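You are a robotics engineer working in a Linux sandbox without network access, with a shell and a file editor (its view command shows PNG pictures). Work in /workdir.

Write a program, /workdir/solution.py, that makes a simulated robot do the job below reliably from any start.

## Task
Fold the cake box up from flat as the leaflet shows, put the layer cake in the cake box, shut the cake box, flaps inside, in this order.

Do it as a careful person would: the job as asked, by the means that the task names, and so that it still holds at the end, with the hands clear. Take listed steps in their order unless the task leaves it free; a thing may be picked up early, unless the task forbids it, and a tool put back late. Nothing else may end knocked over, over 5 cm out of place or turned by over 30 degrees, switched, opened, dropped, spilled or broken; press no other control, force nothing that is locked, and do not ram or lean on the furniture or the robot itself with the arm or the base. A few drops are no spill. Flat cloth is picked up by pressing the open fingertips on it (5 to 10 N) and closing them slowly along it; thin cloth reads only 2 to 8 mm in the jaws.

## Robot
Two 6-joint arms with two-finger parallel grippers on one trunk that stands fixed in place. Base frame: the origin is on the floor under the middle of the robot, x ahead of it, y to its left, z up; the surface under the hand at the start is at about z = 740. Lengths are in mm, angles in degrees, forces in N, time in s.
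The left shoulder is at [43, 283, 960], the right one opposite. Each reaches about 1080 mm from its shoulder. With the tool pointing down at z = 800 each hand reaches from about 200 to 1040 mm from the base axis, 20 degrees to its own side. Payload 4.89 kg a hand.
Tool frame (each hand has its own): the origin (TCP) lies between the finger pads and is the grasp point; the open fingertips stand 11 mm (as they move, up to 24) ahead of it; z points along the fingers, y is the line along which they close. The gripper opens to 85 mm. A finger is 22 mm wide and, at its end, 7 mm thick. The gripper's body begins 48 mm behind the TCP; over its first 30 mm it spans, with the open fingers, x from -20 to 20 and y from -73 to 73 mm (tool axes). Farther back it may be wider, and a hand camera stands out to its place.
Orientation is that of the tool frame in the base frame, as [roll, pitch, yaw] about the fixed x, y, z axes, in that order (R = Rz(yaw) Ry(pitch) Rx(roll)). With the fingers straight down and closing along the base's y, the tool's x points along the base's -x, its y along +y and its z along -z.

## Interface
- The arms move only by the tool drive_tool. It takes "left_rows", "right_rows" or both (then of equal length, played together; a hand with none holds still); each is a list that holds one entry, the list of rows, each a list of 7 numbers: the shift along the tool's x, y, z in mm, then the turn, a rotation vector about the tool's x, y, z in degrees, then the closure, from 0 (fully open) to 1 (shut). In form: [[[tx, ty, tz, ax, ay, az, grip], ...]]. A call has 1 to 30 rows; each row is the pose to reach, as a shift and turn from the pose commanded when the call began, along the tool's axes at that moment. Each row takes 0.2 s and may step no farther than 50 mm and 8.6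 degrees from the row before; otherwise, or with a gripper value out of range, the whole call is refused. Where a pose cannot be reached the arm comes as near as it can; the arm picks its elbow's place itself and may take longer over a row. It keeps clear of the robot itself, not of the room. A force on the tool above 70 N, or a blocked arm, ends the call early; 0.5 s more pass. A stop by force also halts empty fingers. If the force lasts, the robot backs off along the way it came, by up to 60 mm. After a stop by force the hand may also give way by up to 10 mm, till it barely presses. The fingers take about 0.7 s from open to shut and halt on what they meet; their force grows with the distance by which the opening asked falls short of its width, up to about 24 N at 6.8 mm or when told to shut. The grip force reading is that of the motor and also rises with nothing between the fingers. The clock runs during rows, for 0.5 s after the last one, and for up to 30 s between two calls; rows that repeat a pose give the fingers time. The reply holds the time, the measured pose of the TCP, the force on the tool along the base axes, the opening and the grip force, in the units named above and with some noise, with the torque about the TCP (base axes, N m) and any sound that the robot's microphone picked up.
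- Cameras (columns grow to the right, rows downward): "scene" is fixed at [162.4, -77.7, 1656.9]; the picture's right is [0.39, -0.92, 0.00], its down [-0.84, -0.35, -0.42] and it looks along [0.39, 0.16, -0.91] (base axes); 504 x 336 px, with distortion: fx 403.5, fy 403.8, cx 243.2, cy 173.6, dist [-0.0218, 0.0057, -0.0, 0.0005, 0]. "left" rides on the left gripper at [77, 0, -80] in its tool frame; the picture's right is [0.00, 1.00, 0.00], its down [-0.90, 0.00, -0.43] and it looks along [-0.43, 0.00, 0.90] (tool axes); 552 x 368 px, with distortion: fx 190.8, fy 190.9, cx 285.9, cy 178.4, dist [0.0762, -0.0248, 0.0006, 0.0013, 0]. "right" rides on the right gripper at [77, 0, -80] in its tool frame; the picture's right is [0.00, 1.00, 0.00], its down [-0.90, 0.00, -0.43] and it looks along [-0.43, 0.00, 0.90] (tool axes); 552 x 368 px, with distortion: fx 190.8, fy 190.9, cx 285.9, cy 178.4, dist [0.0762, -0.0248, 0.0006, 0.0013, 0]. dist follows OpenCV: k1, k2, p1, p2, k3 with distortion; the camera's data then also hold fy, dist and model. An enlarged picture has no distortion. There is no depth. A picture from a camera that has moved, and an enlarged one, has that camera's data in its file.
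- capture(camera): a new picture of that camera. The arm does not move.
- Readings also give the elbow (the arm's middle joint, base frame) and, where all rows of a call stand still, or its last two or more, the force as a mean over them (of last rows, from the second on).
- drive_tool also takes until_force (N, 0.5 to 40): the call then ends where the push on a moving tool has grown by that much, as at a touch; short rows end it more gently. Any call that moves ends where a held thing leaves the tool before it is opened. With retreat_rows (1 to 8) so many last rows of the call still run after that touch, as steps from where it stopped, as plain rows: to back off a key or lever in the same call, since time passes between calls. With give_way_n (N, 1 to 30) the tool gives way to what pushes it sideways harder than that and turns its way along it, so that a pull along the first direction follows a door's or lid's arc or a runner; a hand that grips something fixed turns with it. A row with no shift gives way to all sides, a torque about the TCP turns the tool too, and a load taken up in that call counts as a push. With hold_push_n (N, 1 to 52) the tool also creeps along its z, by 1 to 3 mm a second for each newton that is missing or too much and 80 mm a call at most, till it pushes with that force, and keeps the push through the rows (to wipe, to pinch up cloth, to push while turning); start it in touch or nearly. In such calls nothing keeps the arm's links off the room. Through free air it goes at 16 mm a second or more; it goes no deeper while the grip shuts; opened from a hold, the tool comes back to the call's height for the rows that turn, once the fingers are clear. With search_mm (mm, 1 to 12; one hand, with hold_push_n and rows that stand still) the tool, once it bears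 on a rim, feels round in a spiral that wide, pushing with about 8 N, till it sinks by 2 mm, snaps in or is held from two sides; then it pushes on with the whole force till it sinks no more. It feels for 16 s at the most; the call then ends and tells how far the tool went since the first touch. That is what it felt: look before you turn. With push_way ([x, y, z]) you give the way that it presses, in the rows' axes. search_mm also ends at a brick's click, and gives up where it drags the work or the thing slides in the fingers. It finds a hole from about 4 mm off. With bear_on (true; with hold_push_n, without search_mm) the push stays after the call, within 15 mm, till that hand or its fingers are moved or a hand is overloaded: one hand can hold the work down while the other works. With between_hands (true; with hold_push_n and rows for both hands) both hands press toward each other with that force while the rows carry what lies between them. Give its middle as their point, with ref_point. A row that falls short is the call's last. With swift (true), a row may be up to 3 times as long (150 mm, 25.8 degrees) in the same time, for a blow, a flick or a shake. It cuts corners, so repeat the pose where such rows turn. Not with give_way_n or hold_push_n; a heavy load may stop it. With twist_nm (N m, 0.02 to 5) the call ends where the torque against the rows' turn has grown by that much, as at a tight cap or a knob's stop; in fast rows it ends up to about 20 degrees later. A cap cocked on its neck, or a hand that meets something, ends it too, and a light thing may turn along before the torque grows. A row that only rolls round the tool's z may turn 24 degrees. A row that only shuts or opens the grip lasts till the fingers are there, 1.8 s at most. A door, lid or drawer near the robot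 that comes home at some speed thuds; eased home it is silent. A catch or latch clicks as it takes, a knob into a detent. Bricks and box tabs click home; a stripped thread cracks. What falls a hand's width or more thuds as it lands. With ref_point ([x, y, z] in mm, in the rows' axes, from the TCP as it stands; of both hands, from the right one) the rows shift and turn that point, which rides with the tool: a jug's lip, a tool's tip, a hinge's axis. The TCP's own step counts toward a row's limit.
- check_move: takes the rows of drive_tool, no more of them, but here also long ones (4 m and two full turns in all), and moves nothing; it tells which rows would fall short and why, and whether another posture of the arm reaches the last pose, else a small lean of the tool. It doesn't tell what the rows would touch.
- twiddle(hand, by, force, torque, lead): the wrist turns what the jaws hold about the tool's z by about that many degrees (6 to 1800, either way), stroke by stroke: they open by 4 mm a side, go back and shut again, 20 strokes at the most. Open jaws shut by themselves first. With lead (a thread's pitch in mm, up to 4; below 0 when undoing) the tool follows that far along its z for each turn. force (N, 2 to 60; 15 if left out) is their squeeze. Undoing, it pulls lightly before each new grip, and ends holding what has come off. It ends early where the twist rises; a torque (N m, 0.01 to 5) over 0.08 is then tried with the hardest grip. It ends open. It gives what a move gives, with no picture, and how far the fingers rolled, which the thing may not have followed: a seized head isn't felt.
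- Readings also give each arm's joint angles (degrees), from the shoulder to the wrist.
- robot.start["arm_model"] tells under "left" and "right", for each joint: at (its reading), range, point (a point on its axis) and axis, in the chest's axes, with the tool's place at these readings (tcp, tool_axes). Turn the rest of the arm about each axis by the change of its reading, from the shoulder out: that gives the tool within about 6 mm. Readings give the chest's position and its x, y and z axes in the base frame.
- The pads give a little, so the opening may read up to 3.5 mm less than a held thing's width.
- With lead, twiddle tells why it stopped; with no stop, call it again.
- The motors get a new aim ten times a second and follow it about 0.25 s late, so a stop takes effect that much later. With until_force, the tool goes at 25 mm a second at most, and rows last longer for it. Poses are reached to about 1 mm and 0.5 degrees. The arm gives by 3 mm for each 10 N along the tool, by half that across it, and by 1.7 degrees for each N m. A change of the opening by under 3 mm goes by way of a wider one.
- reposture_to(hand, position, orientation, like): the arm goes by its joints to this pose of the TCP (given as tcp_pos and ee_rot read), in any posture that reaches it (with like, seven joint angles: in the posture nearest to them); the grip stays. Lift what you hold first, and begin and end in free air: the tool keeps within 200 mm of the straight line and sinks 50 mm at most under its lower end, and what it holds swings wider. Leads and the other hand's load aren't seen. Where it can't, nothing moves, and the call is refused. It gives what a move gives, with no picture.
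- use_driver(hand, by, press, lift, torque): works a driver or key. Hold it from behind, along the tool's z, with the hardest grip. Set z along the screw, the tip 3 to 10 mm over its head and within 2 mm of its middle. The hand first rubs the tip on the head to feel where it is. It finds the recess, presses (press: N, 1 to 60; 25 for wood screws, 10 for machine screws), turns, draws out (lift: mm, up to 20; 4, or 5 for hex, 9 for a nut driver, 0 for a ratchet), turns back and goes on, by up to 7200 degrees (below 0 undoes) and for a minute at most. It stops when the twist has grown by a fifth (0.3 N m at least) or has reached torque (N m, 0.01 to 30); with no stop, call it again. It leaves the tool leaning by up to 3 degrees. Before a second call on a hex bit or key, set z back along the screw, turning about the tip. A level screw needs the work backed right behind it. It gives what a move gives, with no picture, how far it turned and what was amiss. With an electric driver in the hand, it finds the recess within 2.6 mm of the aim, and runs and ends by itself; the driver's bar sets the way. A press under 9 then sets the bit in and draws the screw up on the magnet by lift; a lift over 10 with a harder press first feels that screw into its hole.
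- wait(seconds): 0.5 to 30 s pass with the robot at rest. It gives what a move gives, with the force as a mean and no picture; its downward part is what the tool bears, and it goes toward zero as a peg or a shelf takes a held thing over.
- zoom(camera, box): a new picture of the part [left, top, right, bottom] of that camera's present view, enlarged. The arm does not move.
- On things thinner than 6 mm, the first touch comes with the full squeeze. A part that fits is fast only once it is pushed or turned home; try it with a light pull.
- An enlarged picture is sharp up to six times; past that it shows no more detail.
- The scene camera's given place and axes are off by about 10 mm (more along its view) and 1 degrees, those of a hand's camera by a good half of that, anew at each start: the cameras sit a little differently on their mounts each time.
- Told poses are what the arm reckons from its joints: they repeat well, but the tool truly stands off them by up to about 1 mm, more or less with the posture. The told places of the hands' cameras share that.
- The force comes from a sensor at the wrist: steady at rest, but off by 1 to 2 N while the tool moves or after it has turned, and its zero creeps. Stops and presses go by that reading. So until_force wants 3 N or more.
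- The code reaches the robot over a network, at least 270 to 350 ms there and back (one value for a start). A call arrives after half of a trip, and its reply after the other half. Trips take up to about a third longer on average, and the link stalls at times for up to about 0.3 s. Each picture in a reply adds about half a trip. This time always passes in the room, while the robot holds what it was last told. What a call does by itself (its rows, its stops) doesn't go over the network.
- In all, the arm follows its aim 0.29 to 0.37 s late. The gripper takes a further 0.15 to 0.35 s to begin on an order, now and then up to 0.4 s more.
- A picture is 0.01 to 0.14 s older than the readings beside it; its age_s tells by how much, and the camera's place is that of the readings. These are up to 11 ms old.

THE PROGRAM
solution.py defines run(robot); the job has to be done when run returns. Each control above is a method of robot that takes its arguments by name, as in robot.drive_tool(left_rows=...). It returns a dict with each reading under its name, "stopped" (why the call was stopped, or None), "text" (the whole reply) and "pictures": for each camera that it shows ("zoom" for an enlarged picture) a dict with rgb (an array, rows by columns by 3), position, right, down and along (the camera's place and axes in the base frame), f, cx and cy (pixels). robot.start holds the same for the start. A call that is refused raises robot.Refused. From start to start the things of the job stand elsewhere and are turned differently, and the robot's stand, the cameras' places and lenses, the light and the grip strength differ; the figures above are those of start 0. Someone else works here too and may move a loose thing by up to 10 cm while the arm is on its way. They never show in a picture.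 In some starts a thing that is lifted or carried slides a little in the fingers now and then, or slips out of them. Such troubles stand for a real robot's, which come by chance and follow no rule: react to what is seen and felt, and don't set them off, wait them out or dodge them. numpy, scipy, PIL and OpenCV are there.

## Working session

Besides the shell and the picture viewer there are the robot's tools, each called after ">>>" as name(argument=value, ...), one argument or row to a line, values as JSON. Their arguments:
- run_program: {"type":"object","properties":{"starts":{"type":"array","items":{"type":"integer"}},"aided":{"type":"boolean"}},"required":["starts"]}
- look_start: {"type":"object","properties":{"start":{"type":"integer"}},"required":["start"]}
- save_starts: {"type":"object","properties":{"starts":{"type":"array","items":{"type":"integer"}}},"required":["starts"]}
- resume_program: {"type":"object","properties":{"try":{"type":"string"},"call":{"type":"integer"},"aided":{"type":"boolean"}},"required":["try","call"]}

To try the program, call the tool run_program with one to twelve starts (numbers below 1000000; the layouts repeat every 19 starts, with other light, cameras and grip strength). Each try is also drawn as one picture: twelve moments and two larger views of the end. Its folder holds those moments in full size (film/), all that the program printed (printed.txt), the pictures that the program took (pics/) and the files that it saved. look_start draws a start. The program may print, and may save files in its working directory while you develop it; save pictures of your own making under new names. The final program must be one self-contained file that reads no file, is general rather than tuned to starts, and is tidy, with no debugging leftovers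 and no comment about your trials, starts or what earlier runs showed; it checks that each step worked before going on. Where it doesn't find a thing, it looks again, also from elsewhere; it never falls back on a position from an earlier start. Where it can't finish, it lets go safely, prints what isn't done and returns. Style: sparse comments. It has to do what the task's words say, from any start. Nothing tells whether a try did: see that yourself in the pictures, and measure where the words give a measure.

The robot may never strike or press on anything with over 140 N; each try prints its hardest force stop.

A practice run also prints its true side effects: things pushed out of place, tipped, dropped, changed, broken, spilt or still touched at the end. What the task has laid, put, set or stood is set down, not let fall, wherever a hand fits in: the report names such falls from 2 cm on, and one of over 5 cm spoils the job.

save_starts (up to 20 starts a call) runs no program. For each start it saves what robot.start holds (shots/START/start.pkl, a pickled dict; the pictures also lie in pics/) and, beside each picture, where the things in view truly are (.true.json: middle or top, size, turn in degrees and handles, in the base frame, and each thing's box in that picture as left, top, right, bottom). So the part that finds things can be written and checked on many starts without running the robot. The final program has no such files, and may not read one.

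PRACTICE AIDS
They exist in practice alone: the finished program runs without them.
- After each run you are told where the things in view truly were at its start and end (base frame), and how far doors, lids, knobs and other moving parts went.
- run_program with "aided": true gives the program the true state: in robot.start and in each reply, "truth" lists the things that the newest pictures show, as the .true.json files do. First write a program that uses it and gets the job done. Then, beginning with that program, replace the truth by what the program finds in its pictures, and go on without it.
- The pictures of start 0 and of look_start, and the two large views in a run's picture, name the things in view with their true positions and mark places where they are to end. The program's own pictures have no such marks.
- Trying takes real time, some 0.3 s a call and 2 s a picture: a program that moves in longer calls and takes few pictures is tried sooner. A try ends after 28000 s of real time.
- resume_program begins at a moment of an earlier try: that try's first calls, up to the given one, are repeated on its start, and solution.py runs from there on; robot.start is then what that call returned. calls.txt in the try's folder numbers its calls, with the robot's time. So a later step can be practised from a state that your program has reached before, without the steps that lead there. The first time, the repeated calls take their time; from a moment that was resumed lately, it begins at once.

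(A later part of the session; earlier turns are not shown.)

>>> run_program(
  starts=[1141,1144,1146,1150,1154,1156,1157,1168,1172,1174,1159,1177],
  aided=false,
)

```text
start 1141: the program ran to its end; ended at 522 s after 287 calls; force stops 0; side effects: none; picture: runs/067_start1141/film.png
truly, at the start (base frame, mm): cake box middle [358.0, 244.0, 741.0], turned -68.0 degrees; layer cake middle [419.0, -29.0, 767.0], turned 81.0 degrees; cake box inside top [359.0, 244.0, 742.0], turned -68.0 degrees; cake box left lid wing middle [448.0, 392.0, 741.0], turned to 0.0 degrees (shut 90.0, open 0.0); cake box lid flap middle [543.0, 321.0, 741.0], turned to 0.0 degrees (shut 90.0, open 0.0); cake box lid middle [485.0, 296.0, 741.0], turned to 0.0 degrees (shut 90.0, open 0.0); cake box back wall middle [423.0, 271.0, 741.0], turned to 0.0 degrees (shut 90.0, open 0.0); cake board middle [419.0, -29.0, 746.0], turned 77.0 degrees; cake box left side middle [315.0, 348.0, 741.0], turned to -0.0 degrees (shut 90.0, open 0.0); box leaflet middle [719.0, 265.0, 873.0], turned -78.0 degrees; cake box right lid wing middle [527.0, 203.0, 741.0], turned to 0.0 degrees (shut 90.0, open 0.0); cake box left front ear middle [247.0, 319.0, 741.0], turned to -0.0 degrees (shut 90.0, open 0.0); cake box right side middle [400.0, 140.0, 741.0], turned to -0.0 degrees (shut 90.0, open 0.0); cake box front wall middle [292.0, 217.0, 741.0], turned to -0.0 degrees (shut 90.0, open 0.0); cake box right front ear middle [332.0, 112.0, 741.0], turned to -0.0 degrees (shut 90.0, open 0.0); cake box wall top middle [271.0, 208.0, 741.0], turned to -0.0 degrees (shut 90.0, open 0.0)
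truly, at the end (base frame, mm): cake box inside top [482.0, 178.0, 742.0], turned 82.0 degrees; cake box lid middle [481.0, 178.0, 783.0], turned to 88.8 degrees (shut 90.0, open 0.0); cake box left lid wing middle [472.0, 90.0, 768.0], turned to 87.3 degrees (shut 90.0, open 0.0); cake box right lid wing middle [495.0, 265.0, 768.0], turned to 87.3 degrees (shut 90.0, open 0.0); cake box left side middle [471.0, 87.0, 762.0], turned to 89.1 degrees (shut 90.0, open 0.0); cake box right side middle [496.0, 268.0, 762.0], turned to 89.1 degrees (shut 90.0, open 0.0); cake box wall top middle [531.0, 171.0, 783.0], turned to 90.0 degrees (shut 90.0, open 0.0); cake box back wall middle [435.0, 184.0, 762.0], turned to 91.2 degrees (shut 90.0, open 0.0); cake box front wall middle [533.0, 171.0, 762.0], turned to 89.3 degrees (shut 90.0, open 0.0); cake board middle [419.0, -29.0, 746.0], turned 77.0 degrees; box leaflet middle [719.0, 265.0, 873.0], turned -78.0 degrees
truly, parts that move: cake box left lid wing turns from 90 (shut) to 0 (open) degrees: 0 at the start, 0 to 98.2 on the way, 87.3 at the end; cake box lid flap turns from 90 (shut) to 0 (open) degrees: 0 at the start, 0 to 154.7 on the way, 91.6 at the end; cake box lid turns from 90 (shut) to 0 (open) degrees: 0 at the start, 0 to 97.8 on the way, 88.8 at the end; cake box back wall turns from 90 (shut) to 0 (open) degrees: 0 at the start, -1.2 to 92.1 on the way, 91.2 at the end; cake box left side turns from 90 (shut) to 0 (open) degrees: -0 at the start, -0 to 155.6 on the way, 89.1 at the end; cake box right lid wing turns from 90 (shut) to 0 (open) degrees: 0 at the start, 0 to 96.6 on the way, 87.3 at the end; cake box left front ear turns from 90 (shut) to 0 (open) degrees: -0 at the start, -45.7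 to 147.3 on the way, 89.5 at the end; cake box right side turns from 90 (shut) to 0 (open) degrees: -0 at the start, -0 to 156.1 on the way, 89.1 at the end
The box is folded up and shut, with the cake in it.

start 1144: the program ran to its end; ended at 521 s after 275 calls; force stops 0; side effects: none; picture: runs/067_start1144/film.png
truly, at the start (base frame, mm): cake box middle [503.0, 224.0, 741.0], turned -149.0 degrees; layer cake middle [541.0, -186.0, 767.0], turned 53.0 degrees; cake box inside top [504.0, 223.0, 742.0], turned -149.0 degrees; cake box lid flap middle [607.0, 53.0, 741.0], turned to 0.0 degrees (shut 90.0, open 0.0); cake box right lid wing middle [488.0, 51.0, 741.0], turned to 0.0 degrees (shut 90.0, open 0.0); cake box left front ear middle [560.0, 346.0, 741.0], turned to -0.0 degrees (shut 90.0, open 0.0); cake board middle [541.0, -186.0, 746.0], turned 49.0 degrees; cake box left side middle [599.0, 282.0, 741.0], turned to -0.0 degrees (shut 90.0, open 0.0); cake box lid middle [574.0, 107.0, 741.0], turned to 0.0 degrees (shut 90.0, open 0.0); cake box front wall middle [466.0, 285.0, 741.0], turned to -0.0 degrees (shut 90.0, open 0.0); cake box wall top middle [454.0, 305.0, 741.0], turned to -0.0 degrees (shut 90.0, open 0.0); cake box inner wall middle [442.0, 324.0, 741.0], turned to -0.0 degrees (shut 90.0, open 0.0); box leaflet middle [802.0, 284.0, 873.0], turned -88.0 degrees; cake box back wall middle [540.0, 164.0, 741.0], turned to 0.0 degrees (shut 90.0, open 0.0); cake box left lid wing middle [664.0, 157.0, 741.0], turned to 0.0 degrees (shut 90.0, open 0.0); cake box right front ear middle [369.0, 230.0, 741.0], turned to -0.0 degrees (shut 90.0, open 0.0)
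truly, at the end (base frame, mm): cake box inside top [538.0, 105.0, 742.0], turned 118.0 degrees; cake box lid middle [537.0, 104.0, 783.0], turned to 89.0 degrees (shut 90.0, open 0.0); cake box right lid wing middle [497.0, 183.0, 768.0], turned to 87.3 degrees (shut 90.0, open 0.0); cake box left lid wing middle [581.0, 28.0, 768.0], turned to 87.3 degrees (shut 90.0, open 0.0); cake box right side middle [496.0, 186.0, 762.0], turned to 89.1 degrees (shut 90.0, open 0.0); cake box left side middle [583.0, 25.0, 762.0], turned to 89.1 degrees (shut 90.0, open 0.0); cake box wall top middle [581.0, 128.0, 783.0], turned to 89.4 degrees (shut 90.0, open 0.0); cake box back wall middle [496.0, 82.0, 762.0], turned to 91.2 degrees (shut 90.0, open 0.0); cake box inner wall middle [579.0, 127.0, 762.0], turned to 89.6 degrees (shut 90.0, open 0.0); cake box front wall middle [583.0, 129.0, 762.0], turned to 89.3 degrees (shut 90.0, open 0.0); cake board middle [541.0, -186.0, 746.0], turned 49.0 degrees; box leaflet middle [802.0, 284.0, 873.0], turned -88.0 degrees
truly, parts that move: cake box lid flap turns from 90 (shut) to 0 (open) degrees: 0 at the start, 0 to 153.8 on the way, 91.4 at the end; cake box right lid wing turns from 90 (shut) to 0 (open) degrees: 0 at the start, 0 to 100.3 on the way, 87.3 at the end; cake box left front ear turns from 90 (shut) to 0 (open) degrees: -0 at the start, -42 to 142.9 on the way, 89.5 at the end; cake box left side turns from 90 (shut) to 0 (open) degrees: -0 at the start, -0 to 154.9 on the way, 89.1 at the end; cake box lid turns from 90 (shut) to 0 (open) degrees: 0 at the start, 0 to 98.2 on the way, 89 at the end; cake box front wall turns from 90 (shut) to 0 (open) degrees: -0 at the start, -0.1 to 90.6 on the way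, 89.3 at the end; cake box wall top turns from 90 (shut) to 0 (open) degrees: -0 at the start, -0 to 91.6 on the way, 89.4 at the end; cake box inner wall turns from 90 (shut) to 0 (open) degrees: -0 at the start, -0 to 148.2 on the way, 89.6 at the end
The box is folded up and shut, with the cake in it.

start 1146: the program ran to its end; ended at 522 s after 273 calls; force stops 0; side effects: none; picture: runs/067_start1146/film.png
truly, at the start (base frame, mm): cake box middle [451.0, 128.0, 741.0], turned -10.0 degrees; layer cake middle [477.0, -171.0, 767.0], turned -24.0 degrees; cake box inside top [452.0, 129.0, 742.0], turned -10.0 degrees; cake box right lid wing middle [577.0, 248.0, 741.0], turned to 0.0 degrees (shut 90.0, open 0.0); cake box lid middle [476.0, 264.0, 741.0], turned to 0.0 degrees (shut 90.0, open 0.0); cake box lid flap middle [487.0, 326.0, 741.0], turned to 0.0 degrees (shut 90.0, open 0.0); cake box back wall middle [464.0, 198.0, 741.0], turned to 0.0 degrees (shut 90.0, open 0.0); cake box right side middle [562.0, 108.0, 741.0], turned to -0.0 degrees (shut 90.0, open 0.0); cake box left lid wing middle [375.0, 285.0, 741.0], turned to 0.0 degrees (shut 90.0, open 0.0); box leaflet middle [754.0, 38.0, 873.0], turned -103.0 degrees; cake board middle [477.0, -171.0, 746.0], turned -28.0 degrees; cake box right front ear middle [548.0, 35.0, 741.0], turned to -0.0 degrees (shut 90.0, open 0.0); cake box front wall middle [439.0, 59.0, 741.0], turned to -0.0 degrees (shut 90.0, open 0.0); cake box left side middle [341.0, 148.0, 741.0], turned to -0.0 degrees (shut 90.0, open 0.0); cake box wall top middle [435.0, 36.0, 741.0], turned to -0.0 degrees (shut 90.0, open 0.0); cake box inner wall middle [431.0, 13.0, 741.0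], turned to -0.0 degrees (shut 90.0, open 0.0)
truly, at the end (base frame, mm): cake box inside top [533.0, 258.0, 742.0], turned 92.0 degrees; cake box lid middle [532.0, 258.0, 783.0], turned to 88.6 degrees (shut 90.0, open 0.0); cake box right lid wing middle [531.0, 346.0, 768.0], turned to 87.3 degrees (shut 90.0, open 0.0); cake box left lid wing middle [538.0, 170.0, 768.0], turned to 87.3 degrees (shut 90.0, open 0.0); cake box right side middle [531.0, 349.0, 762.0], turned to 88.9 degrees (shut 90.0, open 0.0); cake box left side middle [538.0, 166.0, 762.0], turned to 88.9 degrees (shut 90.0, open 0.0); cake box wall top middle [582.0, 259.0, 783.0], turned to 85.2 degrees (shut 90.0, open 0.0); cake box back wall middle [485.0, 256.0, 762.0], turned to 91.2 degrees (shut 90.0, open 0.0); cake box inner wall middle [579.0, 259.0, 763.0], turned to 93.8 degrees (shut 90.0, open 0.0); cake box front wall middle [584.0, 260.0, 762.0], turned to 89.3 degrees (shut 90.0, open 0.0); box leaflet middle [754.0, 38.0, 873.0], turned -103.0 degrees
truly, parts that move: cake box right lid wing turns from 90 (shut) to 0 (open) degrees: 0 at the start, 0 to 100.7 on the way, 87.3 at the end; cake box lid turns from 90 (shut) to 0 (open) degrees: 0 at the start, -0.1 to 99.1 on the way, 88.6 at the end; cake box lid flap turns from 90 (shut) to 0 (open) degrees: 0 at the start, 0 to 154.3 on the way, 91.9 at the end; cake box back wall turns from 90 (shut) to 0 (open) degrees: 0 at the start, -1 to 92.1 on the way, 91.2 at the end; cake box right side turns from 90 (shut) to 0 (open) degrees: -0 at the start, -0 to 156.3 on the way, 88.9 at the end; cake box left lid wing turns from 90 (shut) to 0 (open) degrees: 0 at the start, 0 to 97.9 on the way, 87.3 at the end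; cake box right front ear turns from 90 (shut) to 0 (open) degrees: -0 at the start, -47.8 to 139 on the way, 89.5 at the end; cake box front wall turns from 90 (shut) to 0 (open) degrees: -0 at the start, -0.1 to 90.6 on the way, 89.3 at the end
The box is folded up and shut, with the cake in it.

start 1150: the program ran to its end; ended at 588 s after 307 calls; force stops 0; side effects: none; picture: runs/067_start1150/film.png
truly, at the start (base frame, mm): cake box middle [529.0, 203.0, 741.0], turned -8.0 degrees; layer cake middle [505.0, -196.0, 767.0], turned -21.0 degrees; cake box inside top [529.0, 204.0, 742.0], turned -8.0 degrees; cake board middle [505.0, -196.0, 746.0], turned -25.0 degrees; cake box inner wall middle [513.0, 87.0, 741.0], turned to -0.0 degrees (shut 90.0, open 0.0); cake box wall top middle [516.0, 110.0, 741.0], turned to -0.0 degrees (shut 90.0, open 0.0); cake box right front ear middle [630.0, 115.0, 741.0], turned to -0.0 degrees (shut 90.0, open 0.0); cake box right lid wing middle [650.0, 328.0, 741.0], turned to 0.0 degrees (shut 90.0, open 0.0); cake box front wall middle [520.0, 133.0, 741.0], turned to -0.0 degrees (shut 90.0, open 0.0); cake box lid flap middle [556.0, 402.0, 741.0], turned to 0.0 degrees (shut 90.0, open 0.0); cake box lid middle [548.0, 340.0, 741.0], turned to 0.0 degrees (shut 90.0, open 0.0); box leaflet middle [793.0, 139.0, 873.0], turned -94.0 degrees; cake box left front ear middle [408.0, 145.0, 741.0], turned to -0.0 degrees (shut 90.0, open 0.0); cake box back wall middle [539.0, 273.0, 741.0], turned to 0.0 degrees (shut 90.0, open 0.0); cake box right side middle [640.0, 188.0, 741.0], turned to -0.0 degrees (shut 90.0, open 0.0); cake box left lid wing middle [447.0, 356.0, 741.0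], turned to 0.0 degrees (shut 90.0, open 0.0)
truly, at the end (base frame, mm): cake box inside top [500.0, 80.0, 742.0], turned 94.0 degrees; cake box lid middle [499.0, 80.0, 783.0], turned to 88.8 degrees (shut 90.0, open 0.0); cake box right lid wing middle [495.0, 168.0, 768.0], turned to 87.3 degrees (shut 90.0, open 0.0); cake box left lid wing middle [508.0, -8.0, 768.0], turned to 87.3 degrees (shut 90.0, open 0.0); cake box right side middle [495.0, 171.0, 762.0], turned to 88.9 degrees (shut 90.0, open 0.0); cake box left side middle [508.0, -11.0, 762.0], turned to 88.9 degrees (shut 90.0, open 0.0); cake box wall top middle [549.0, 83.0, 783.0], turned to 86.5 degrees (shut 90.0, open 0.0); cake box back wall middle [452.0, 76.0, 762.0], turned to 91.2 degrees (shut 90.0, open 0.0); cake box inner wall middle [546.0, 83.0, 763.0], turned to 92.5 degrees (shut 90.0, open 0.0); cake box front wall middle [551.0, 83.0, 762.0], turned to 89.3 degrees (shut 90.0, open 0.0); cake board middle [505.0, -196.0, 746.0], turned -25.0 degrees; box leaflet middle [793.0, 139.0, 873.0], turned -94.0 degrees
truly, parts that move: cake box inner wall turns from 90 (shut) to 0 (open) degrees: -0 at the start, -0 to 148.9 on the way, 92.5 at the end; cake box wall top turns from 90 (shut) to 0 (open) degrees: -0 at the start, -0 to 88.7 on the way, 86.5 at the end; cake box right front ear turns from 90 (shut) to 0 (open) degrees: -0 at the start, -43.2 to 144.2 on the way, 89.5 at the end; cake box right lid wing turns from 90 (shut) to 0 (open) degrees: 0 at the start, 0 to 98.9 on the way, 87.3 at the end; cake box front wall turns from 90 (shut) to 0 (open) degrees: -0 at the start, -0.1 to 90.6 on the way, 89.3 at the end; cake box lid flap turns from 90 (shut) to 0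 (open) degrees: 0 at the start, -4.1 to 156.3 on the way, 91.6 at the end; cake box lid turns from 90 (shut) to 0 (open) degrees: 0 at the start, -0.1 to 101 on the way, 88.8 at the end; cake box left front ear turns from 90 (shut) to 0 (open) degrees: -0 at the start, -46.3 to 139.7 on the way, 89.5 at the end
The box is folded up and shut, with the cake in it.

start 1154: the program ran to its end; ended at 532 s after 281 calls; force stops 0; side effects: none; picture: runs/067_start1154/film.png
truly, at the start (base frame, mm): cake box middle [496.0, 174.0, 741.0], turned 7.0 degrees; layer cake middle [481.0, -179.0, 767.0], turned -3.0 degrees; cake box inside top [496.0, 175.0, 742.0], turned 7.0 degrees; box leaflet middle [765.0, 216.0, 873.0], turned -98.0 degrees; cake box right lid wing middle [581.0, 325.0, 741.0], turned to 0.0 degrees (shut 90.0, open 0.0); cake box lid middle [480.0, 310.0, 741.0], turned to 0.0 degrees (shut 90.0, open 0.0); cake box back wall middle [488.0, 244.0, 741.0], turned to 0.0 degrees (shut 90.0, open 0.0); cake box right side middle [607.0, 187.0, 741.0], turned to -0.0 degrees (shut 90.0, open 0.0); cake box lid flap middle [472.0, 373.0, 741.0], turned to 0.0 degrees (shut 90.0, open 0.0); cake box right front ear middle [616.0, 114.0, 741.0], turned to -0.0 degrees (shut 90.0, open 0.0); cake board middle [481.0, -179.0, 746.0], turned -7.0 degrees; cake box left lid wing middle [377.0, 301.0, 741.0], turned to 0.0 degrees (shut 90.0, open 0.0); cake box front wall middle [505.0, 104.0, 741.0], turned to -0.0 degrees (shut 90.0, open 0.0); cake box wall top middle [508.0, 80.0, 741.0], turned to -0.0 degrees (shut 90.0, open 0.0); cake box left side middle [385.0, 160.0, 741.0], turned to -0.0 degrees (shut 90.0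, open 0.0); cake box inner wall middle [510.0, 58.0, 741.0], turned to -0.0 degrees (shut 90.0, open 0.0)
truly, at the end (base frame, mm): cake box inside top [453.0, 81.0, 742.0], turned 93.0 degrees; cake box lid middle [452.0, 81.0, 783.0], turned to 89.0 degrees (shut 90.0, open 0.0); cake box right lid wing middle [450.0, 169.0, 768.0], turned to 87.3 degrees (shut 90.0, open 0.0); cake box left lid wing middle [459.0, -7.0, 768.0], turned to 87.3 degrees (shut 90.0, open 0.0); cake box right side middle [450.0, 172.0, 762.0], turned to 88.9 degrees (shut 90.0, open 0.0); cake box left side middle [459.0, -10.0, 762.0], turned to 89.0 degrees (shut 90.0, open 0.0); cake box wall top middle [502.0, 83.0, 783.0], turned to 86.6 degrees (shut 90.0, open 0.0); cake box back wall middle [406.0, 78.0, 762.0], turned to 91.2 degrees (shut 90.0, open 0.0); cake box inner wall middle [499.0, 83.0, 763.0], turned to 92.4 degrees (shut 90.0, open 0.0); cake box front wall middle [504.0, 84.0, 762.0], turned to 89.3 degrees (shut 90.0, open 0.0); cake board middle [481.0, -179.0, 746.0], turned -7.0 degrees; box leaflet middle [765.0, 216.0, 873.0], turned -98.0 degrees
truly, parts that move: cake box right lid wing turns from 90 (shut) to 0 (open) degrees: 0 at the start, -0.1 to 94.9 on the way, 87.3 at the end; cake box lid turns from 90 (shut) to 0 (open) degrees: 0 at the start, 0 to 110.2 on the way, 89 at the end; cake box back wall turns from 90 (shut) to 0 (open) degrees: 0 at the start, -0.4 to 91.3 on the way, 91.2 at the end; cake box right side turns from 90 (shut) to 0 (open) degrees: -0 at the start, -0 to 157.4 on the way, 88.9 at the end; cake box lid flap turns from 90 (shut) to 0 (open) degrees: 0 at the start, -4.3 to 157.4 on the way, 91.5 at the end;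 cake box right front ear turns from 90 (shut) to 0 (open) degrees: -0 at the start, -52.2 to 143.7 on the way, 89.5 at the end; cake box left lid wing turns from 90 (shut) to 0 (open) degrees: 0 at the start, 0 to 103.5 on the way, 87.3 at the end; cake box front wall turns from 90 (shut) to 0 (open) degrees: -0 at the start, -0.1 to 90.7 on the way, 89.3 at the end
The box is folded up and shut, with the cake in it.

start 1156: the program ran to its end; ended at 510 s after 269 calls; force stops 0; side effects: none; picture: runs/067_start1156/film.png
truly, at the start (base frame, mm): cake box middle [429.0, 234.0, 741.0], turned -116.0 degrees; layer cake middle [580.0, -223.0, 767.0], turned 87.0 degrees; cake box inside top [430.0, 234.0, 742.0], turned -116.0 degrees; cake board middle [580.0, -223.0, 746.0], turned 83.0 degrees; cake box left side middle [478.0, 336.0, 741.0], turned to -0.0 degrees (shut 90.0, open 0.0); cake box left lid wing middle [600.0, 266.0, 741.0], turned to 0.0 degrees (shut 90.0, open 0.0); cake box left front ear middle [411.0, 367.0, 741.0], turned to -0.0 degrees (shut 90.0, open 0.0); cake box back wall middle [493.0, 204.0, 741.0], turned to 0.0 degrees (shut 90.0, open 0.0); cake box lid middle [553.0, 175.0, 741.0], turned to 0.0 degrees (shut 90.0, open 0.0); box leaflet middle [759.0, 113.0, 873.0], turned -90.0 degrees; cake box front wall middle [365.0, 265.0, 741.0], turned to -0.0 degrees (shut 90.0, open 0.0); cake box right lid wing middle [511.0, 81.0, 741.0], turned to 0.0 degrees (shut 90.0, open 0.0); cake box lid flap middle [610.0, 148.0, 741.0], turned to 0.0 degrees (shut 90.0, open 0.0); cake box wall top middle [344.0, 275.0, 741.0], turned to -0.0 degrees (shut 90.0, open 0.0); cake box inner wall middle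 [324.0, 285.0, 741.0], turned to -0.0 degrees (shut 90.0, open 0.0); cake box right side middle [381.0, 133.0, 741.0], turned to -0.0 degrees (shut 90.0, open 0.0)
truly, at the end (base frame, mm): cake box inside top [488.0, 86.0, 742.0], turned 114.0 degrees; cake box lid middle [487.0, 86.0, 784.0], turned to 87.9 degrees (shut 90.0, open 0.0); cake box left lid wing middle [525.0, 6.0, 768.0], turned to 87.3 degrees (shut 90.0, open 0.0); cake box right lid wing middle [454.0, 168.0, 768.0], turned to 87.3 degrees (shut 90.0, open 0.0); cake box left side middle [526.0, 3.0, 762.0], turned to 89.1 degrees (shut 90.0, open 0.0); cake box right side middle [452.0, 170.0, 762.0], turned to 89.1 degrees (shut 90.0, open 0.0); cake box wall top middle [533.0, 106.0, 783.0], turned to 88.9 degrees (shut 90.0, open 0.0); cake box back wall middle [444.0, 67.0, 762.0], turned to 91.2 degrees (shut 90.0, open 0.0); cake box front wall middle [535.0, 107.0, 762.0], turned to 89.3 degrees (shut 90.0, open 0.0); box leaflet middle [759.0, 113.0, 873.0], turned -90.0 degrees; cake board middle [580.0, -223.0, 746.0], turned 83.0 degrees
truly, parts that move: cake box left side turns from 90 (shut) to 0 (open) degrees: -0 at the start, -0 to 154.5 on the way, 89.1 at the end; cake box left lid wing turns from 90 (shut) to 0 (open) degrees: 0 at the start, 0 to 100.1 on the way, 87.3 at the end; cake box left front ear turns from 90 (shut) to 0 (open) degrees: -0 at the start, -40.7 to 148.4 on the way, 89.5 at the end; cake box back wall turns from 90 (shut) to 0 (open) degrees: 0 at the start, -0.5 to 91.4 on the way, 91.2 at the end; cake box lid turns from 90 (shut) to 0 (open) degrees: 0 at the start, 0 to 106.4 on the way, 87.9 at the end; cake box front wall turns from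 90 (shut) to 0 (open) degrees: -0 at the start, -0.2 to 90.6 on the way, 89.3 at the end; cake box right lid wing turns from 90 (shut) to 0 (open) degrees: 0 at the start, 0 to 97.1 on the way, 87.3 at the end; cake box lid flap turns from 90 (shut) to 0 (open) degrees: 0 at the start, 0 to 155.3 on the way, 92.4 at the end
The box is folded up and shut, with the cake in it.

start 1157: the program ran to its end; ended at 534 s after 288 calls; force stops 0; side effects: none; picture: runs/067_start1157/film.png
truly, at the start (base frame, mm): cake box middle [468.0, 142.0, 741.0], turned 78.0 degrees; layer cake middle [568.0, -209.0, 767.0], turned 155.0 degrees; cake box inside top [467.0, 143.0, 742.0], turned 78.0 degrees; cake board middle [568.0, -209.0, 746.0], turned 151.0 degrees; box leaflet middle [726.0, 146.0, 873.0], turned -88.0 degrees; cake box right front ear middle [564.0, 236.0, 741.0], turned to -0.0 degrees (shut 90.0, open 0.0); cake box right side middle [492.0, 252.0, 741.0], turned to -0.0 degrees (shut 90.0, open 0.0); cake box inner wall middle [582.0, 117.0, 741.0], turned to -0.0 degrees (shut 90.0, open 0.0); cake box wall top middle [560.0, 122.0, 741.0], turned to -0.0 degrees (shut 90.0, open 0.0); cake box front wall middle [537.0, 127.0, 741.0], turned to -0.0 degrees (shut 90.0, open 0.0); cake box left front ear middle [517.0, 17.0, 741.0], turned to -0.0 degrees (shut 90.0, open 0.0); cake box back wall middle [399.0, 158.0, 741.0], turned to 0.0 degrees (shut 90.0, open 0.0); cake box right lid wing middle [353.0, 273.0, 741.0], turned to 0.0 degrees (shut 90.0, open 0.0); cake box left side middle [444.0, 33.0, 741.0], turned to -0.0 degrees (shut 90.0, open 0.0); cake box lid middle [333.0, 172.0, 741.0], turned to 0.0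 degrees (shut 90.0, open 0.0)
truly, at the end (base frame, mm): cake box inside top [448.0, 80.0, 742.0], turned 106.0 degrees; cake box lid middle [447.0, 80.0, 784.0], turned to 87.9 degrees (shut 90.0, open 0.0); cake box right lid wing middle [426.0, 166.0, 769.0], turned to 87.3 degrees (shut 90.0, open 0.0); cake box left lid wing middle [474.0, -4.0, 769.0], turned to 87.3 degrees (shut 90.0, open 0.0); cake box right side middle [425.0, 169.0, 762.0], turned to 89.1 degrees (shut 90.0, open 0.0); cake box left side middle [474.0, -7.0, 762.0], turned to 89.1 degrees (shut 90.0, open 0.0); cake box wall top middle [495.0, 94.0, 783.0], turned to 89.9 degrees (shut 90.0, open 0.0); cake box back wall middle [402.0, 67.0, 762.0], turned to 91.2 degrees (shut 90.0, open 0.0); cake box front wall middle [498.0, 94.0, 762.0], turned to 89.3 degrees (shut 90.0, open 0.0); cake board middle [568.0, -209.0, 746.0], turned 151.0 degrees; box leaflet middle [726.0, 146.0, 873.0], turned -88.0 degrees
truly, parts that move: cake box right front ear turns from 90 (shut) to 0 (open) degrees: -0 at the start, -47.6 to 141.3 on the way, 89.5 at the end; cake box right side turns from 90 (shut) to 0 (open) degrees: -0 at the start, -0 to 156.2 on the way, 89.1 at the end; cake box inner wall turns from 90 (shut) to 0 (open) degrees: -0 at the start, -0 to 147.2 on the way, 89.1 at the end; cake box wall top turns from 90 (shut) to 0 (open) degrees: -0 at the start, -0 to 92 on the way, 89.9 at the end; cake box front wall turns from 90 (shut) to 0 (open) degrees: -0 at the start, -0 to 90.6 on the way, 89.3 at the end; cake box left front ear turns from 90 (shut) to 0 (open) degrees: -0 at the start, -45.2 to 144.6 on the way, 89.5 at the end; cake box back wall turns from 90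 (shut) to 0 (open) degrees: 0 at the start, -0.6 to 91.4 on the way, 91.2 at the end; cake box right lid wing turns from 90 (shut) to 0 (open) degrees: 0 at the start, 0 to 106.5 on the way, 87.3 at the end
The box is folded up and shut, with the cake in it.

start 1168: the program ran to its end; ended at 587 s after 298 calls; force stops 0; side effects: none; picture: runs/067_start1168/film.png
truly, at the start (base frame, mm): cake box middle [369.0, 84.0, 741.0], turned -12.0 degrees; layer cake middle [384.0, -264.0, 767.0], turned -54.0 degrees; cake box inside top [369.0, 85.0, 742.0], turned -12.0 degrees; box leaflet middle [659.0, 187.0, 873.0], turned -92.0 degrees; cake box right lid wing middle [499.0, 199.0, 741.0], turned to 0.0 degrees (shut 90.0, open 0.0); cake box lid flap middle [411.0, 280.0, 741.0], turned to 0.0 degrees (shut 90.0, open 0.0); cake box lid middle [398.0, 218.0, 741.0], turned to 0.0 degrees (shut 90.0, open 0.0); cake box right side middle [478.0, 60.0, 741.0], turned to -0.0 degrees (shut 90.0, open 0.0); cake box back wall middle [384.0, 153.0, 741.0], turned to 0.0 degrees (shut 90.0, open 0.0); cake box left lid wing middle [298.0, 243.0, 741.0], turned to 0.0 degrees (shut 90.0, open 0.0); cake box right front ear middle [462.0, -13.0, 741.0], turned to -0.0 degrees (shut 90.0, open 0.0); cake board middle [384.0, -264.0, 746.0], turned -58.0 degrees
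truly, at the end (base frame, mm): cake box inside top [455.0, 58.0, 742.0], turned 108.0 degrees; cake box lid middle [453.0, 57.0, 784.0], turned to 88.0 degrees (shut 90.0, open 0.0); cake box left lid wing middle [483.0, -26.0, 768.0], turned to 87.3 degrees (shut 90.0, open 0.0); cake box right lid wing middle [430.0, 142.0, 768.0], turned to 87.3 degrees (shut 90.0, open 0.0); cake box left side middle [484.0, -29.0, 762.0], turned to 89.0 degrees (shut 90.0, open 0.0); cake box right side middle [428.0, 145.0, 762.0], turned to 89.0 degrees (shut 90.0, open 0.0); cake box wall top middle [501.0, 72.0, 783.0], turned to 88.0 degrees (shut 90.0, open 0.0); cake box back wall middle [409.0, 43.0, 762.0], turned to 91.2 degrees (shut 90.0, open 0.0); cake box front wall middle [504.0, 73.0, 762.0], turned to 89.3 degrees (shut 90.0, open 0.0); box leaflet middle [660.0, 188.0, 873.0], turned -92.0 degrees; cake board middle [384.0, -264.0, 746.0], turned -58.0 degrees
truly, parts that move: cake box right lid wing turns from 90 (shut) to 0 (open) degrees: 0 at the start, 0 to 98.1 on the way, 87.3 at the end; cake box lid flap turns from 90 (shut) to 0 (open) degrees: 0 at the start, 0 to 153.5 on the way, 92.4 at the end; cake box lid turns from 90 (shut) to 0 (open) degrees: 0 at the start, -0.1 to 105.5 on the way, 88 at the end; cake box right side turns from 90 (shut) to 0 (open) degrees: -0 at the start, -0.1 to 156.8 on the way, 89 at the end; cake box back wall turns from 90 (shut) to 0 (open) degrees: 0 at the start, -0.5 to 91.4 on the way, 91.2 at the end; cake box left lid wing turns from 90 (shut) to 0 (open) degrees: 0 at the start, 0 to 101.3 on the way, 87.3 at the end; cake box right front ear turns from 90 (shut) to 0 (open) degrees: -0 at the start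, -50.4 to 144.9 on the way, 89.5 at the end; cake box inner wall turns from 90 (shut) to 0 (open) degrees: -0 at the start, -0 to 148.3 on the way, 91.1 at the end
The box is folded up and shut, with the cake in it.

start 1172: the program ran to its end; ended at 504 s after 277 calls; force stops 0; side effects: none; picture: runs/067_start1172/film.png
truly, at the start (base frame, mm): cake box middle [779.0, 71.0, 741.0], turned -141.0 degrees; layer cake middle [625.0, -81.0, 767.0], turned -49.0 degrees; cake box inside top [780.0, 70.0, 742.0], turned -141.0 degrees; cake box inner wall middle [706.0, 162.0, 741.0], turned to -0.0 degrees (shut 90.0, open 0.0); cake box wall top middle [720.0, 144.0, 741.0], turned to -0.0 degrees (shut 90.0, open 0.0); cake box front wall middle [735.0, 126.0, 741.0], turned to -0.0 degrees (shut 90.0, open 0.0); cake box left front ear middle [819.0, 199.0, 741.0], turned to -0.0 degrees (shut 90.0, open 0.0); cake board middle [625.0, -81.0, 746.0], turned -53.0 degrees; cake box right front ear middle [646.0, 59.0, 741.0], turned to -0.0 degrees (shut 90.0, open 0.0); cake box right lid wing middle [788.0, -102.0, 741.0], turned to 0.0 degrees (shut 90.0, open 0.0); cake box left side middle [866.0, 142.0, 741.0], turned to -0.0 degrees (shut 90.0, open 0.0)
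truly, at the end (base frame, mm): cake box middle [778.0, 162.0, 741.0], turned 77.0 degrees; layer cake middle [769.0, 166.0, 757.0], turned -102.0 degrees; cake box inside top [777.0, 162.0, 742.0], turned 77.0 degrees; cake box right side middle [799.0, 251.0, 762.0], turned to 89.1 degrees (shut 90.0, open 0.0); cake box left side middle [757.0, 73.0, 762.0], turned to 89.1 degrees (shut 90.0, open 0.0); cake box wall top middle [824.0, 151.0, 783.0], turned to 88.1 degrees (shut 90.0, open 0.0); cake box inner wall middle [821.0, 152.0, 762.0], turned to 90.9 degrees (shut 90.0, open 0.0); cake box front wall middle [826.0, 150.0, 762.0], turned to 89.3 degrees (shut 90.0, open 0.0); cake box left lid wing middle [619.0, 97.0, 752.0], turned to 43.8 degrees (shut 90.0, open 0.0); cake box right lid wing middle [663.0, 289.0, 752.0], turned to 43.6 degrees (shut 90.0, open 0.0); cake box back wall middle [709.0, 178.0, 741.0], turned to 0.0 degrees (shut 90.0, open 0.0); cake box lid middle [644.0, 193.0, 741.0], turned to 0.4 degrees (shut 90.0, open 0.0); cake box lid flap middle [597.0, 204.0, 759.0], turned to 82.7 degrees (shut 90.0, open 0.0); cake board middle [625.0, -81.0, 746.0], turned -53.0 degrees; box leaflet middle [1043.0, -116.0, 873.0], turned -136.0 degrees
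truly, parts that move: cake box inner wall turns from 90 (shut) to 0 (open) degrees: -0 at the start, -0 to 144.7 on the way, 90.9 at the end; cake box wall top turns from 90 (shut) to 0 (open) degrees: -0 at the start, -0 to 90.1 on the way, 88.1 at the end; cake box front wall turns from 90 (shut) to 0 (open) degrees: -0 at the start, -0.1 to 90.6 on the way, 89.3 at the end; cake box left front ear turns from 90 (shut) to 0 (open) degrees: -0 at the start, -35.7 to 140.7 on the way, 89.5 at the end; cake box right front ear turns from 90 (shut) to 0 (open) degrees: -0 at the start, -42.4 to 139.8 on the way, 89.5 at the end; cake box right lid wing turns from 90 (shut) to 0 (open) degrees: 0 at the start, -4 to 87.3 on the way, 43.6 at the end; cake box left side turns from 90 (shut) to 0 (open) degrees: -0 at the start, -0 to 153.2 on the way, 89.1 at the end; cake box back wall turns from 90 (shut) to 0 (open) degrees: 0 at the start, -0.5 to 0.2 on the way, 0 at the end
creasing the lid: the hands cannot get there
creasing the lid: the hands cannot get there
creasing the lid: the hands cannot get there
creasing the lid: the hands cannot get there
creasing the lid: the hands cannot get there
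Not done: creasing the lid and what comes after it (it did not work in five attempts).

start 1174: the program ran to its end; ended at 624 s after 321 calls; force stops 0; side effects: none; picture: runs/067_start1174/film.png
truly, at the start (base frame, mm): cake box middle [801.0, 126.0, 741.0], turned -23.0 degrees; layer cake middle [673.0, -142.0, 767.0], turned -156.0 degrees; cake box inside top [802.0, 127.0, 742.0], turned -23.0 degrees; cake board middle [673.0, -142.0, 746.0], turned -160.0 degrees; cake box left lid wing middle [760.0, 295.0, 741.0], turned to 0.0 degrees (shut 90.0, open 0.0); cake box left side middle [698.0, 169.0, 741.0], turned to -0.0 degrees (shut 90.0, open 0.0); cake box left front ear middle [670.0, 100.0, 741.0], turned to -0.0 degrees (shut 90.0, open 0.0); cake box lid middle [854.0, 253.0, 741.0], turned to 0.0 degrees (shut 90.0, open 0.0); cake box back wall middle [828.0, 191.0, 741.0], turned to 0.0 degrees (shut 90.0, open 0.0); cake box lid flap middle [878.0, 311.0, 741.0], turned to 0.0 degrees (shut 90.0, open 0.0); cake box inner wall middle [756.0, 17.0, 741.0], turned to -0.0 degrees (shut 90.0, open 0.0)
truly, at the end (base frame, mm): cake box inside top [728.0, 124.0, 742.0], turned 106.0 degrees; cake box lid middle [726.0, 123.0, 784.0], turned to 88.1 degrees (shut 90.0, open 0.0); cake box right lid wing middle [705.0, 209.0, 768.0], turned to 87.3 degrees (shut 90.0, open 0.0); cake box left lid wing middle [754.0, 39.0, 768.0], turned to 87.3 degrees (shut 90.0, open 0.0); cake box right side middle [704.0, 212.0, 762.0], turned to 88.9 degrees (shut 90.0, open 0.0); cake box left side middle [755.0, 36.0, 762.0], turned to 88.9 degrees (shut 90.0, open 0.0); cake box wall top middle [775.0, 137.0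, 783.0], turned to 85.6 degrees (shut 90.0, open 0.0); cake box back wall middle [682.0, 110.0, 762.0], turned to 91.1 degrees (shut 90.0, open 0.0); cake box inner wall middle [772.0, 136.0, 763.0], turned to 93.4 degrees (shut 90.0, open 0.0); cake box front wall middle [777.0, 138.0, 762.0], turned to 89.3 degrees (shut 90.0, open 0.0); cake board middle [673.0, -142.0, 746.0], turned -160.0 degrees
truly, parts that move: cake box left lid wing turns from 90 (shut) to 0 (open) degrees: 0 at the start, -0.1 to 101.1 on the way, 87.3 at the end; cake box left side turns from 90 (shut) to 0 (open) degrees: -0 at the start, -0 to 155.6 on the way, 88.9 at the end; cake box left front ear turns from 90 (shut) to 0 (open) degrees: -0 at the start, -45.2 to 140.7 on the way, 89.5 at the end; cake box lid turns from 90 (shut) to 0 (open) degrees: 0 at the start, 0 to 106.4 on the way, 88.1 at the end; cake box back wall turns from 90 (shut) to 0 (open) degrees: 0 at the start, -0.9 to 91.5 on the way, 91.1 at the end; cake box lid flap turns from 90 (shut) to 0 (open) degrees: 0 at the start, 0 to 153.7 on the way, 92.2 at the end; cake box inner wall turns from 90 (shut) to 0 (open) degrees: -0 at the start, -0 to 147.3 on the way, 93.4 at the end; cake box right lid wing turns from 90 (shut) to 0 (open) degrees: 0 at the start, -5.7 to 95.6 on the way, 87.3 at the end
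The box is folded up and shut, with the cake in it.

start 1159: the program ran to its end; ended at 541 s after 289 calls; force stops 0; side effects: none; picture: runs/067_start1159/film.png
truly, at the start (base frame, mm): cake box middle [437.0, 150.0, 741.0], turned -40.0 degrees; layer cake middle [497.0, -134.0, 767.0], turned -42.0 degrees; cake box inside top [437.0, 151.0, 742.0], turned -40.0 degrees; cake box lid flap middle [566.0, 304.0, 741.0], turned to 0.0 degrees (shut 90.0, open 0.0); cake box left lid wing middle [449.0, 324.0, 741.0], turned to 0.0 degrees (shut 90.0, open 0.0); cake box lid middle [525.0, 256.0, 741.0], turned to 0.0 degrees (shut 90.0, open 0.0); cake board middle [497.0, -134.0, 746.0], turned -46.0 degrees; cake box right lid wing middle [606.0, 192.0, 741.0], turned to 0.0 degrees (shut 90.0, open 0.0); cake box back wall middle [482.0, 204.0, 741.0], turned to 0.0 degrees (shut 90.0, open 0.0); box leaflet middle [782.0, 163.0, 873.0], turned -97.0 degrees; cake box left side middle [351.0, 223.0, 741.0], turned to -0.0 degrees (shut 90.0, open 0.0); cake box right front ear middle [474.0, 22.0, 741.0], turned to -0.0 degrees (shut 90.0, open 0.0); cake box right side middle [522.0, 78.0, 741.0], turned to -0.0 degrees (shut 90.0, open 0.0); cake box front wall middle [391.0, 96.0, 741.0], turned to -0.0 degrees (shut 90.0, open 0.0); cake box left front ear middle [303.0, 166.0, 741.0], turned to -0.0 degrees (shut 90.0, open 0.0); cake box inner wall middle [361.0, 61.0, 741.0], turned to -0.0 degrees (shut 90.0, open 0.0)
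truly, at the end (base frame, mm): cake box inside top [506.0, 136.0, 742.0], turned 110.0 degrees; cake box lid middle [505.0, 136.0, 784.0], turned to 87.8 degrees (shut 90.0, open 0.0); cake box left lid wing middle [537.0, 54.0, 769.0], turned to 87.3 degrees (shut 90.0, open 0.0); cake box right lid wing middle [478.0, 220.0, 769.0], turned to 87.3 degrees (shut 90.0, open 0.0); cake box left side middle [538.0, 51.0, 762.0], turned to 89.0 degrees (shut 90.0, open 0.0); cake box right side middle [477.0, 223.0, 762.0], turned to 89.0 degrees (shut 90.0, open 0.0); cake box wall top middle [552.0, 153.0, 783.0], turned to 87.6 degrees (shut 90.0, open 0.0); cake box back wall middle [461.0, 120.0, 762.0], turned to 91.3 degrees (shut 90.0, open 0.0); cake box front wall middle [554.0, 154.0, 762.0], turned to 89.3 degrees (shut 90.0, open 0.0); cake board middle [497.0, -134.0, 746.0], turned -46.0 degrees; box leaflet middle [782.0, 163.0, 873.0], turned -97.0 degrees
truly, parts that move: cake box lid flap turns from 90 (shut) to 0 (open) degrees: 0 at the start, 0 to 152.7 on the way, 92.6 at the end; cake box left lid wing turns from 90 (shut) to 0 (open) degrees: 0 at the start, 0 to 99.2 on the way, 87.3 at the end; cake box lid turns from 90 (shut) to 0 (open) degrees: 0 at the start, 0 to 92.6 on the way, 87.8 at the end; cake box right lid wing turns from 90 (shut) to 0 (open) degrees: 0 at the start, 0 to 98.7 on the way, 87.3 at the end; cake box back wall turns from 90 (shut) to 0 (open) degrees: 0 at the start, -0.4 to 92.1 on the way, 91.3 at the end; cake box left side turns from 90 (shut) to 0 (open) degrees: -0 at the start, -0 to 155.3 on the way, 89 at the end; cake box right front ear turns from 90 (shut) to 0 (open) degrees: -0 at the start,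 -39 to 140 on the way, 89.5 at the end; cake box right side turns from 90 (shut) to 0 (open) degrees: -0 at the start, -0 to 154 on the way, 89 at the end
The box is folded up and shut, with the cake in it.

start 1177: the program ran to its end; ended at 513 s after 277 calls; force stops 0; side effects: none; picture: runs/067_start1177/film.png
truly, at the start (base frame, mm): cake box middle [515.0, 159.0, 741.0], turned 94.0 degrees; layer cake middle [536.0, -103.0, 767.0], turned 106.0 degrees; cake box inside top [514.0, 159.0, 742.0], turned 94.0 degrees; box leaflet middle [830.0, 229.0, 873.0], turned -84.0 degrees; cake box right front ear middle [580.0, 276.0, 741.0], turned to -0.0 degrees (shut 90.0, open 0.0); cake board middle [536.0, -103.0, 746.0], turned 102.0 degrees; cake box inner wall middle [632.0, 168.0, 741.0], turned to -0.0 degrees (shut 90.0, open 0.0); cake box wall top middle [609.0, 166.0, 741.0], turned to -0.0 degrees (shut 90.0, open 0.0); cake box right side middle [506.0, 271.0, 741.0], turned to -0.0 degrees (shut 90.0, open 0.0); cake box front wall middle [585.0, 164.0, 741.0], turned to -0.0 degrees (shut 90.0, open 0.0); cake box left front ear middle [598.0, 53.0, 741.0], turned to -0.0 degrees (shut 90.0, open 0.0); cake box left side middle [524.0, 47.0, 741.0], turned to -0.0 degrees (shut 90.0, open 0.0); cake box back wall middle [444.0, 154.0, 741.0], turned to 0.0 degrees (shut 90.0, open 0.0); cake box right lid wing middle [367.0, 250.0, 741.0], turned to 0.0 degrees (shut 90.0, open 0.0); cake box lid middle [378.0, 148.0, 741.0], turned to 0.0 degrees (shut 90.0, open 0.0); cake box left lid wing middle [383.0, 46.0, 741.0], turned to 0.0 degrees (shut 90.0, open 0.0)
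truly, at the end (base frame, mm): cake box inside top [531.0, 193.0, 742.0], turned 93.0 degrees; cake box lid middle [529.0, 193.0, 783.0], turned to 88.3 degrees (shut 90.0, open 0.0); cake box right lid wing middle [528.0, 281.0, 768.0], turned to 87.3 degrees (shut 90.0, open 0.0); cake box left lid wing middle [536.0, 105.0, 768.0], turned to 87.3 degrees (shut 90.0, open 0.0); cake box right side middle [528.0, 284.0, 762.0], turned to 89.1 degrees (shut 90.0, open 0.0); cake box left side middle [536.0, 102.0, 762.0], turned to 89.1 degrees (shut 90.0, open 0.0); cake box wall top middle [579.0, 195.0, 783.0], turned to 89.6 degrees (shut 90.0, open 0.0); cake box back wall middle [483.0, 191.0, 762.0], turned to 91.2 degrees (shut 90.0, open 0.0); cake box front wall middle [582.0, 196.0, 762.0], turned to 89.3 degrees (shut 90.0, open 0.0); cake board middle [536.0, -103.0, 746.0], turned 102.0 degrees; box leaflet middle [830.0, 229.0, 873.0], turned -84.0 degrees
truly, parts that move: cake box right front ear turns from 90 (shut) to 0 (open) degrees: -0 at the start, -45.4 to 143.4 on the way, 89.5 at the end; cake box inner wall turns from 90 (shut) to 0 (open) degrees: -0 at the start, -0 to 149 on the way, 89.4 at the end; cake box wall top turns from 90 (shut) to 0 (open) degrees: -0 at the start, -0.1 to 91.7 on the way, 89.6 at the end; cake box right side turns from 90 (shut) to 0 (open) degrees: -0 at the start, -0 to 155.6 on the way, 89.1 at the end; cake box front wall turns from 90 (shut) to 0 (open) degrees: -0 at the start, -0.1 to 90.6 on the way, 89.3 at the end; cake box left front ear turns from 90 (shut) to 0 (open) degrees: -0 at the start, -46 to 143.3 on the way, 89.5 at the end; cake box left side turns from 90 (shut) to 0 (open) degrees: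 -0 at the start, -0 to 155.9 on the way, 89.1 at the end; cake box back wall turns from 90 (shut) to 0 (open) degrees: 0 at the start, -0.3 to 92.1 on the way, 91.2 at the end
The box is folded up and shut, with the cake in it.
```

```bash
cd /workdir; cp solution.py dev/solution_067.py; ls runs/067_start1172; cat runs/067_start1172/printed.txt; tail -75 runs/067_start1172/calls.txt | cut -c1-260
```

```text
calls.txt
film
film.png
pics
printed.txt
solution.py
creasing the lid: the hands cannot get there
creasing the lid: the hands cannot get there
creasing the lid: the hands cannot get there
creasing the lid: the hands cannot get there
creasing the lid: the hands cannot get there
Not done: creasing the lid and what comes after it (it did not work in five attempts).
203 389.4 s check_move
204 394.1 s drive_tool
205 394.5 s capture
206 395.1 s capture
207 396.8 s drive_tool
208 398.9 s drive_tool
209 400.6 s drive_tool
210 403.1 s drive_tool
211 405.2 s drive_tool
212 407.5 s drive_tool
213 409.2 s drive_tool
214 410.8 s drive_tool
215 412.6 s drive_tool
216 414.2 s drive_tool
217 416.0 s drive_tool
218 420.4 s drive_tool
219 422.3 s drive_tool
220 423.7 s drive_tool
221 428.5 s drive_tool
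222 428.9 s capture
223 429.4 s capture
224 432.6 s drive_tool
225 433.0 s capture
226 437.2 s drive_tool
227 437.6 s capture
228 441.3 s drive_tool
229 441.8 s capture
230 446.0 s drive_tool
231 448.4 s drive_tool
232 448.9 s capture
233 455.0 s drive_tool
234 455.4 s capture
235 457.6 s drive_tool
236 461.7 s drive_tool
237 463.4 s drive_tool
238 466.5 s drive_tool
239 467.0 s capture
240 467.6 s capture
241 468.4 s check_move
242 468.9 s check_move
243 469.3 s check_move
244 471.0 s drive_tool
245 473.1 s drive_tool
246 473.5 s capture
247 474.1 s capture
248 474.9 s check_move
249 475.3 s check_move
250 475.7 s check_move
251 477.4 s drive_tool
252 479.5 s drive_tool
253 479.9 s capture
254 480.5 s capture
255 481.4 s check_move
256 481.8 s check_move
257 482.3 s check_move
258 483.9 s drive_tool
259 485.9 s drive_tool
260 486.3 s capture
261 486.9 s capture
262 487.8 s check_move
263 488.1 s check_move
264 488.6 s check_move
265 490.2 s drive_tool
266 492.3 s drive_tool
267 492.7 s capture
268 493.3 s capture
269 494.2 s check_move
270 494.7 s check_move
271 495.1 s check_move
272 496.7 s drive_tool
273 498.8 s drive_tool
274 499.2 s capture
275 499.7 s capture
276 501.9 s drive_tool
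277 503.9 s drive_tool
```

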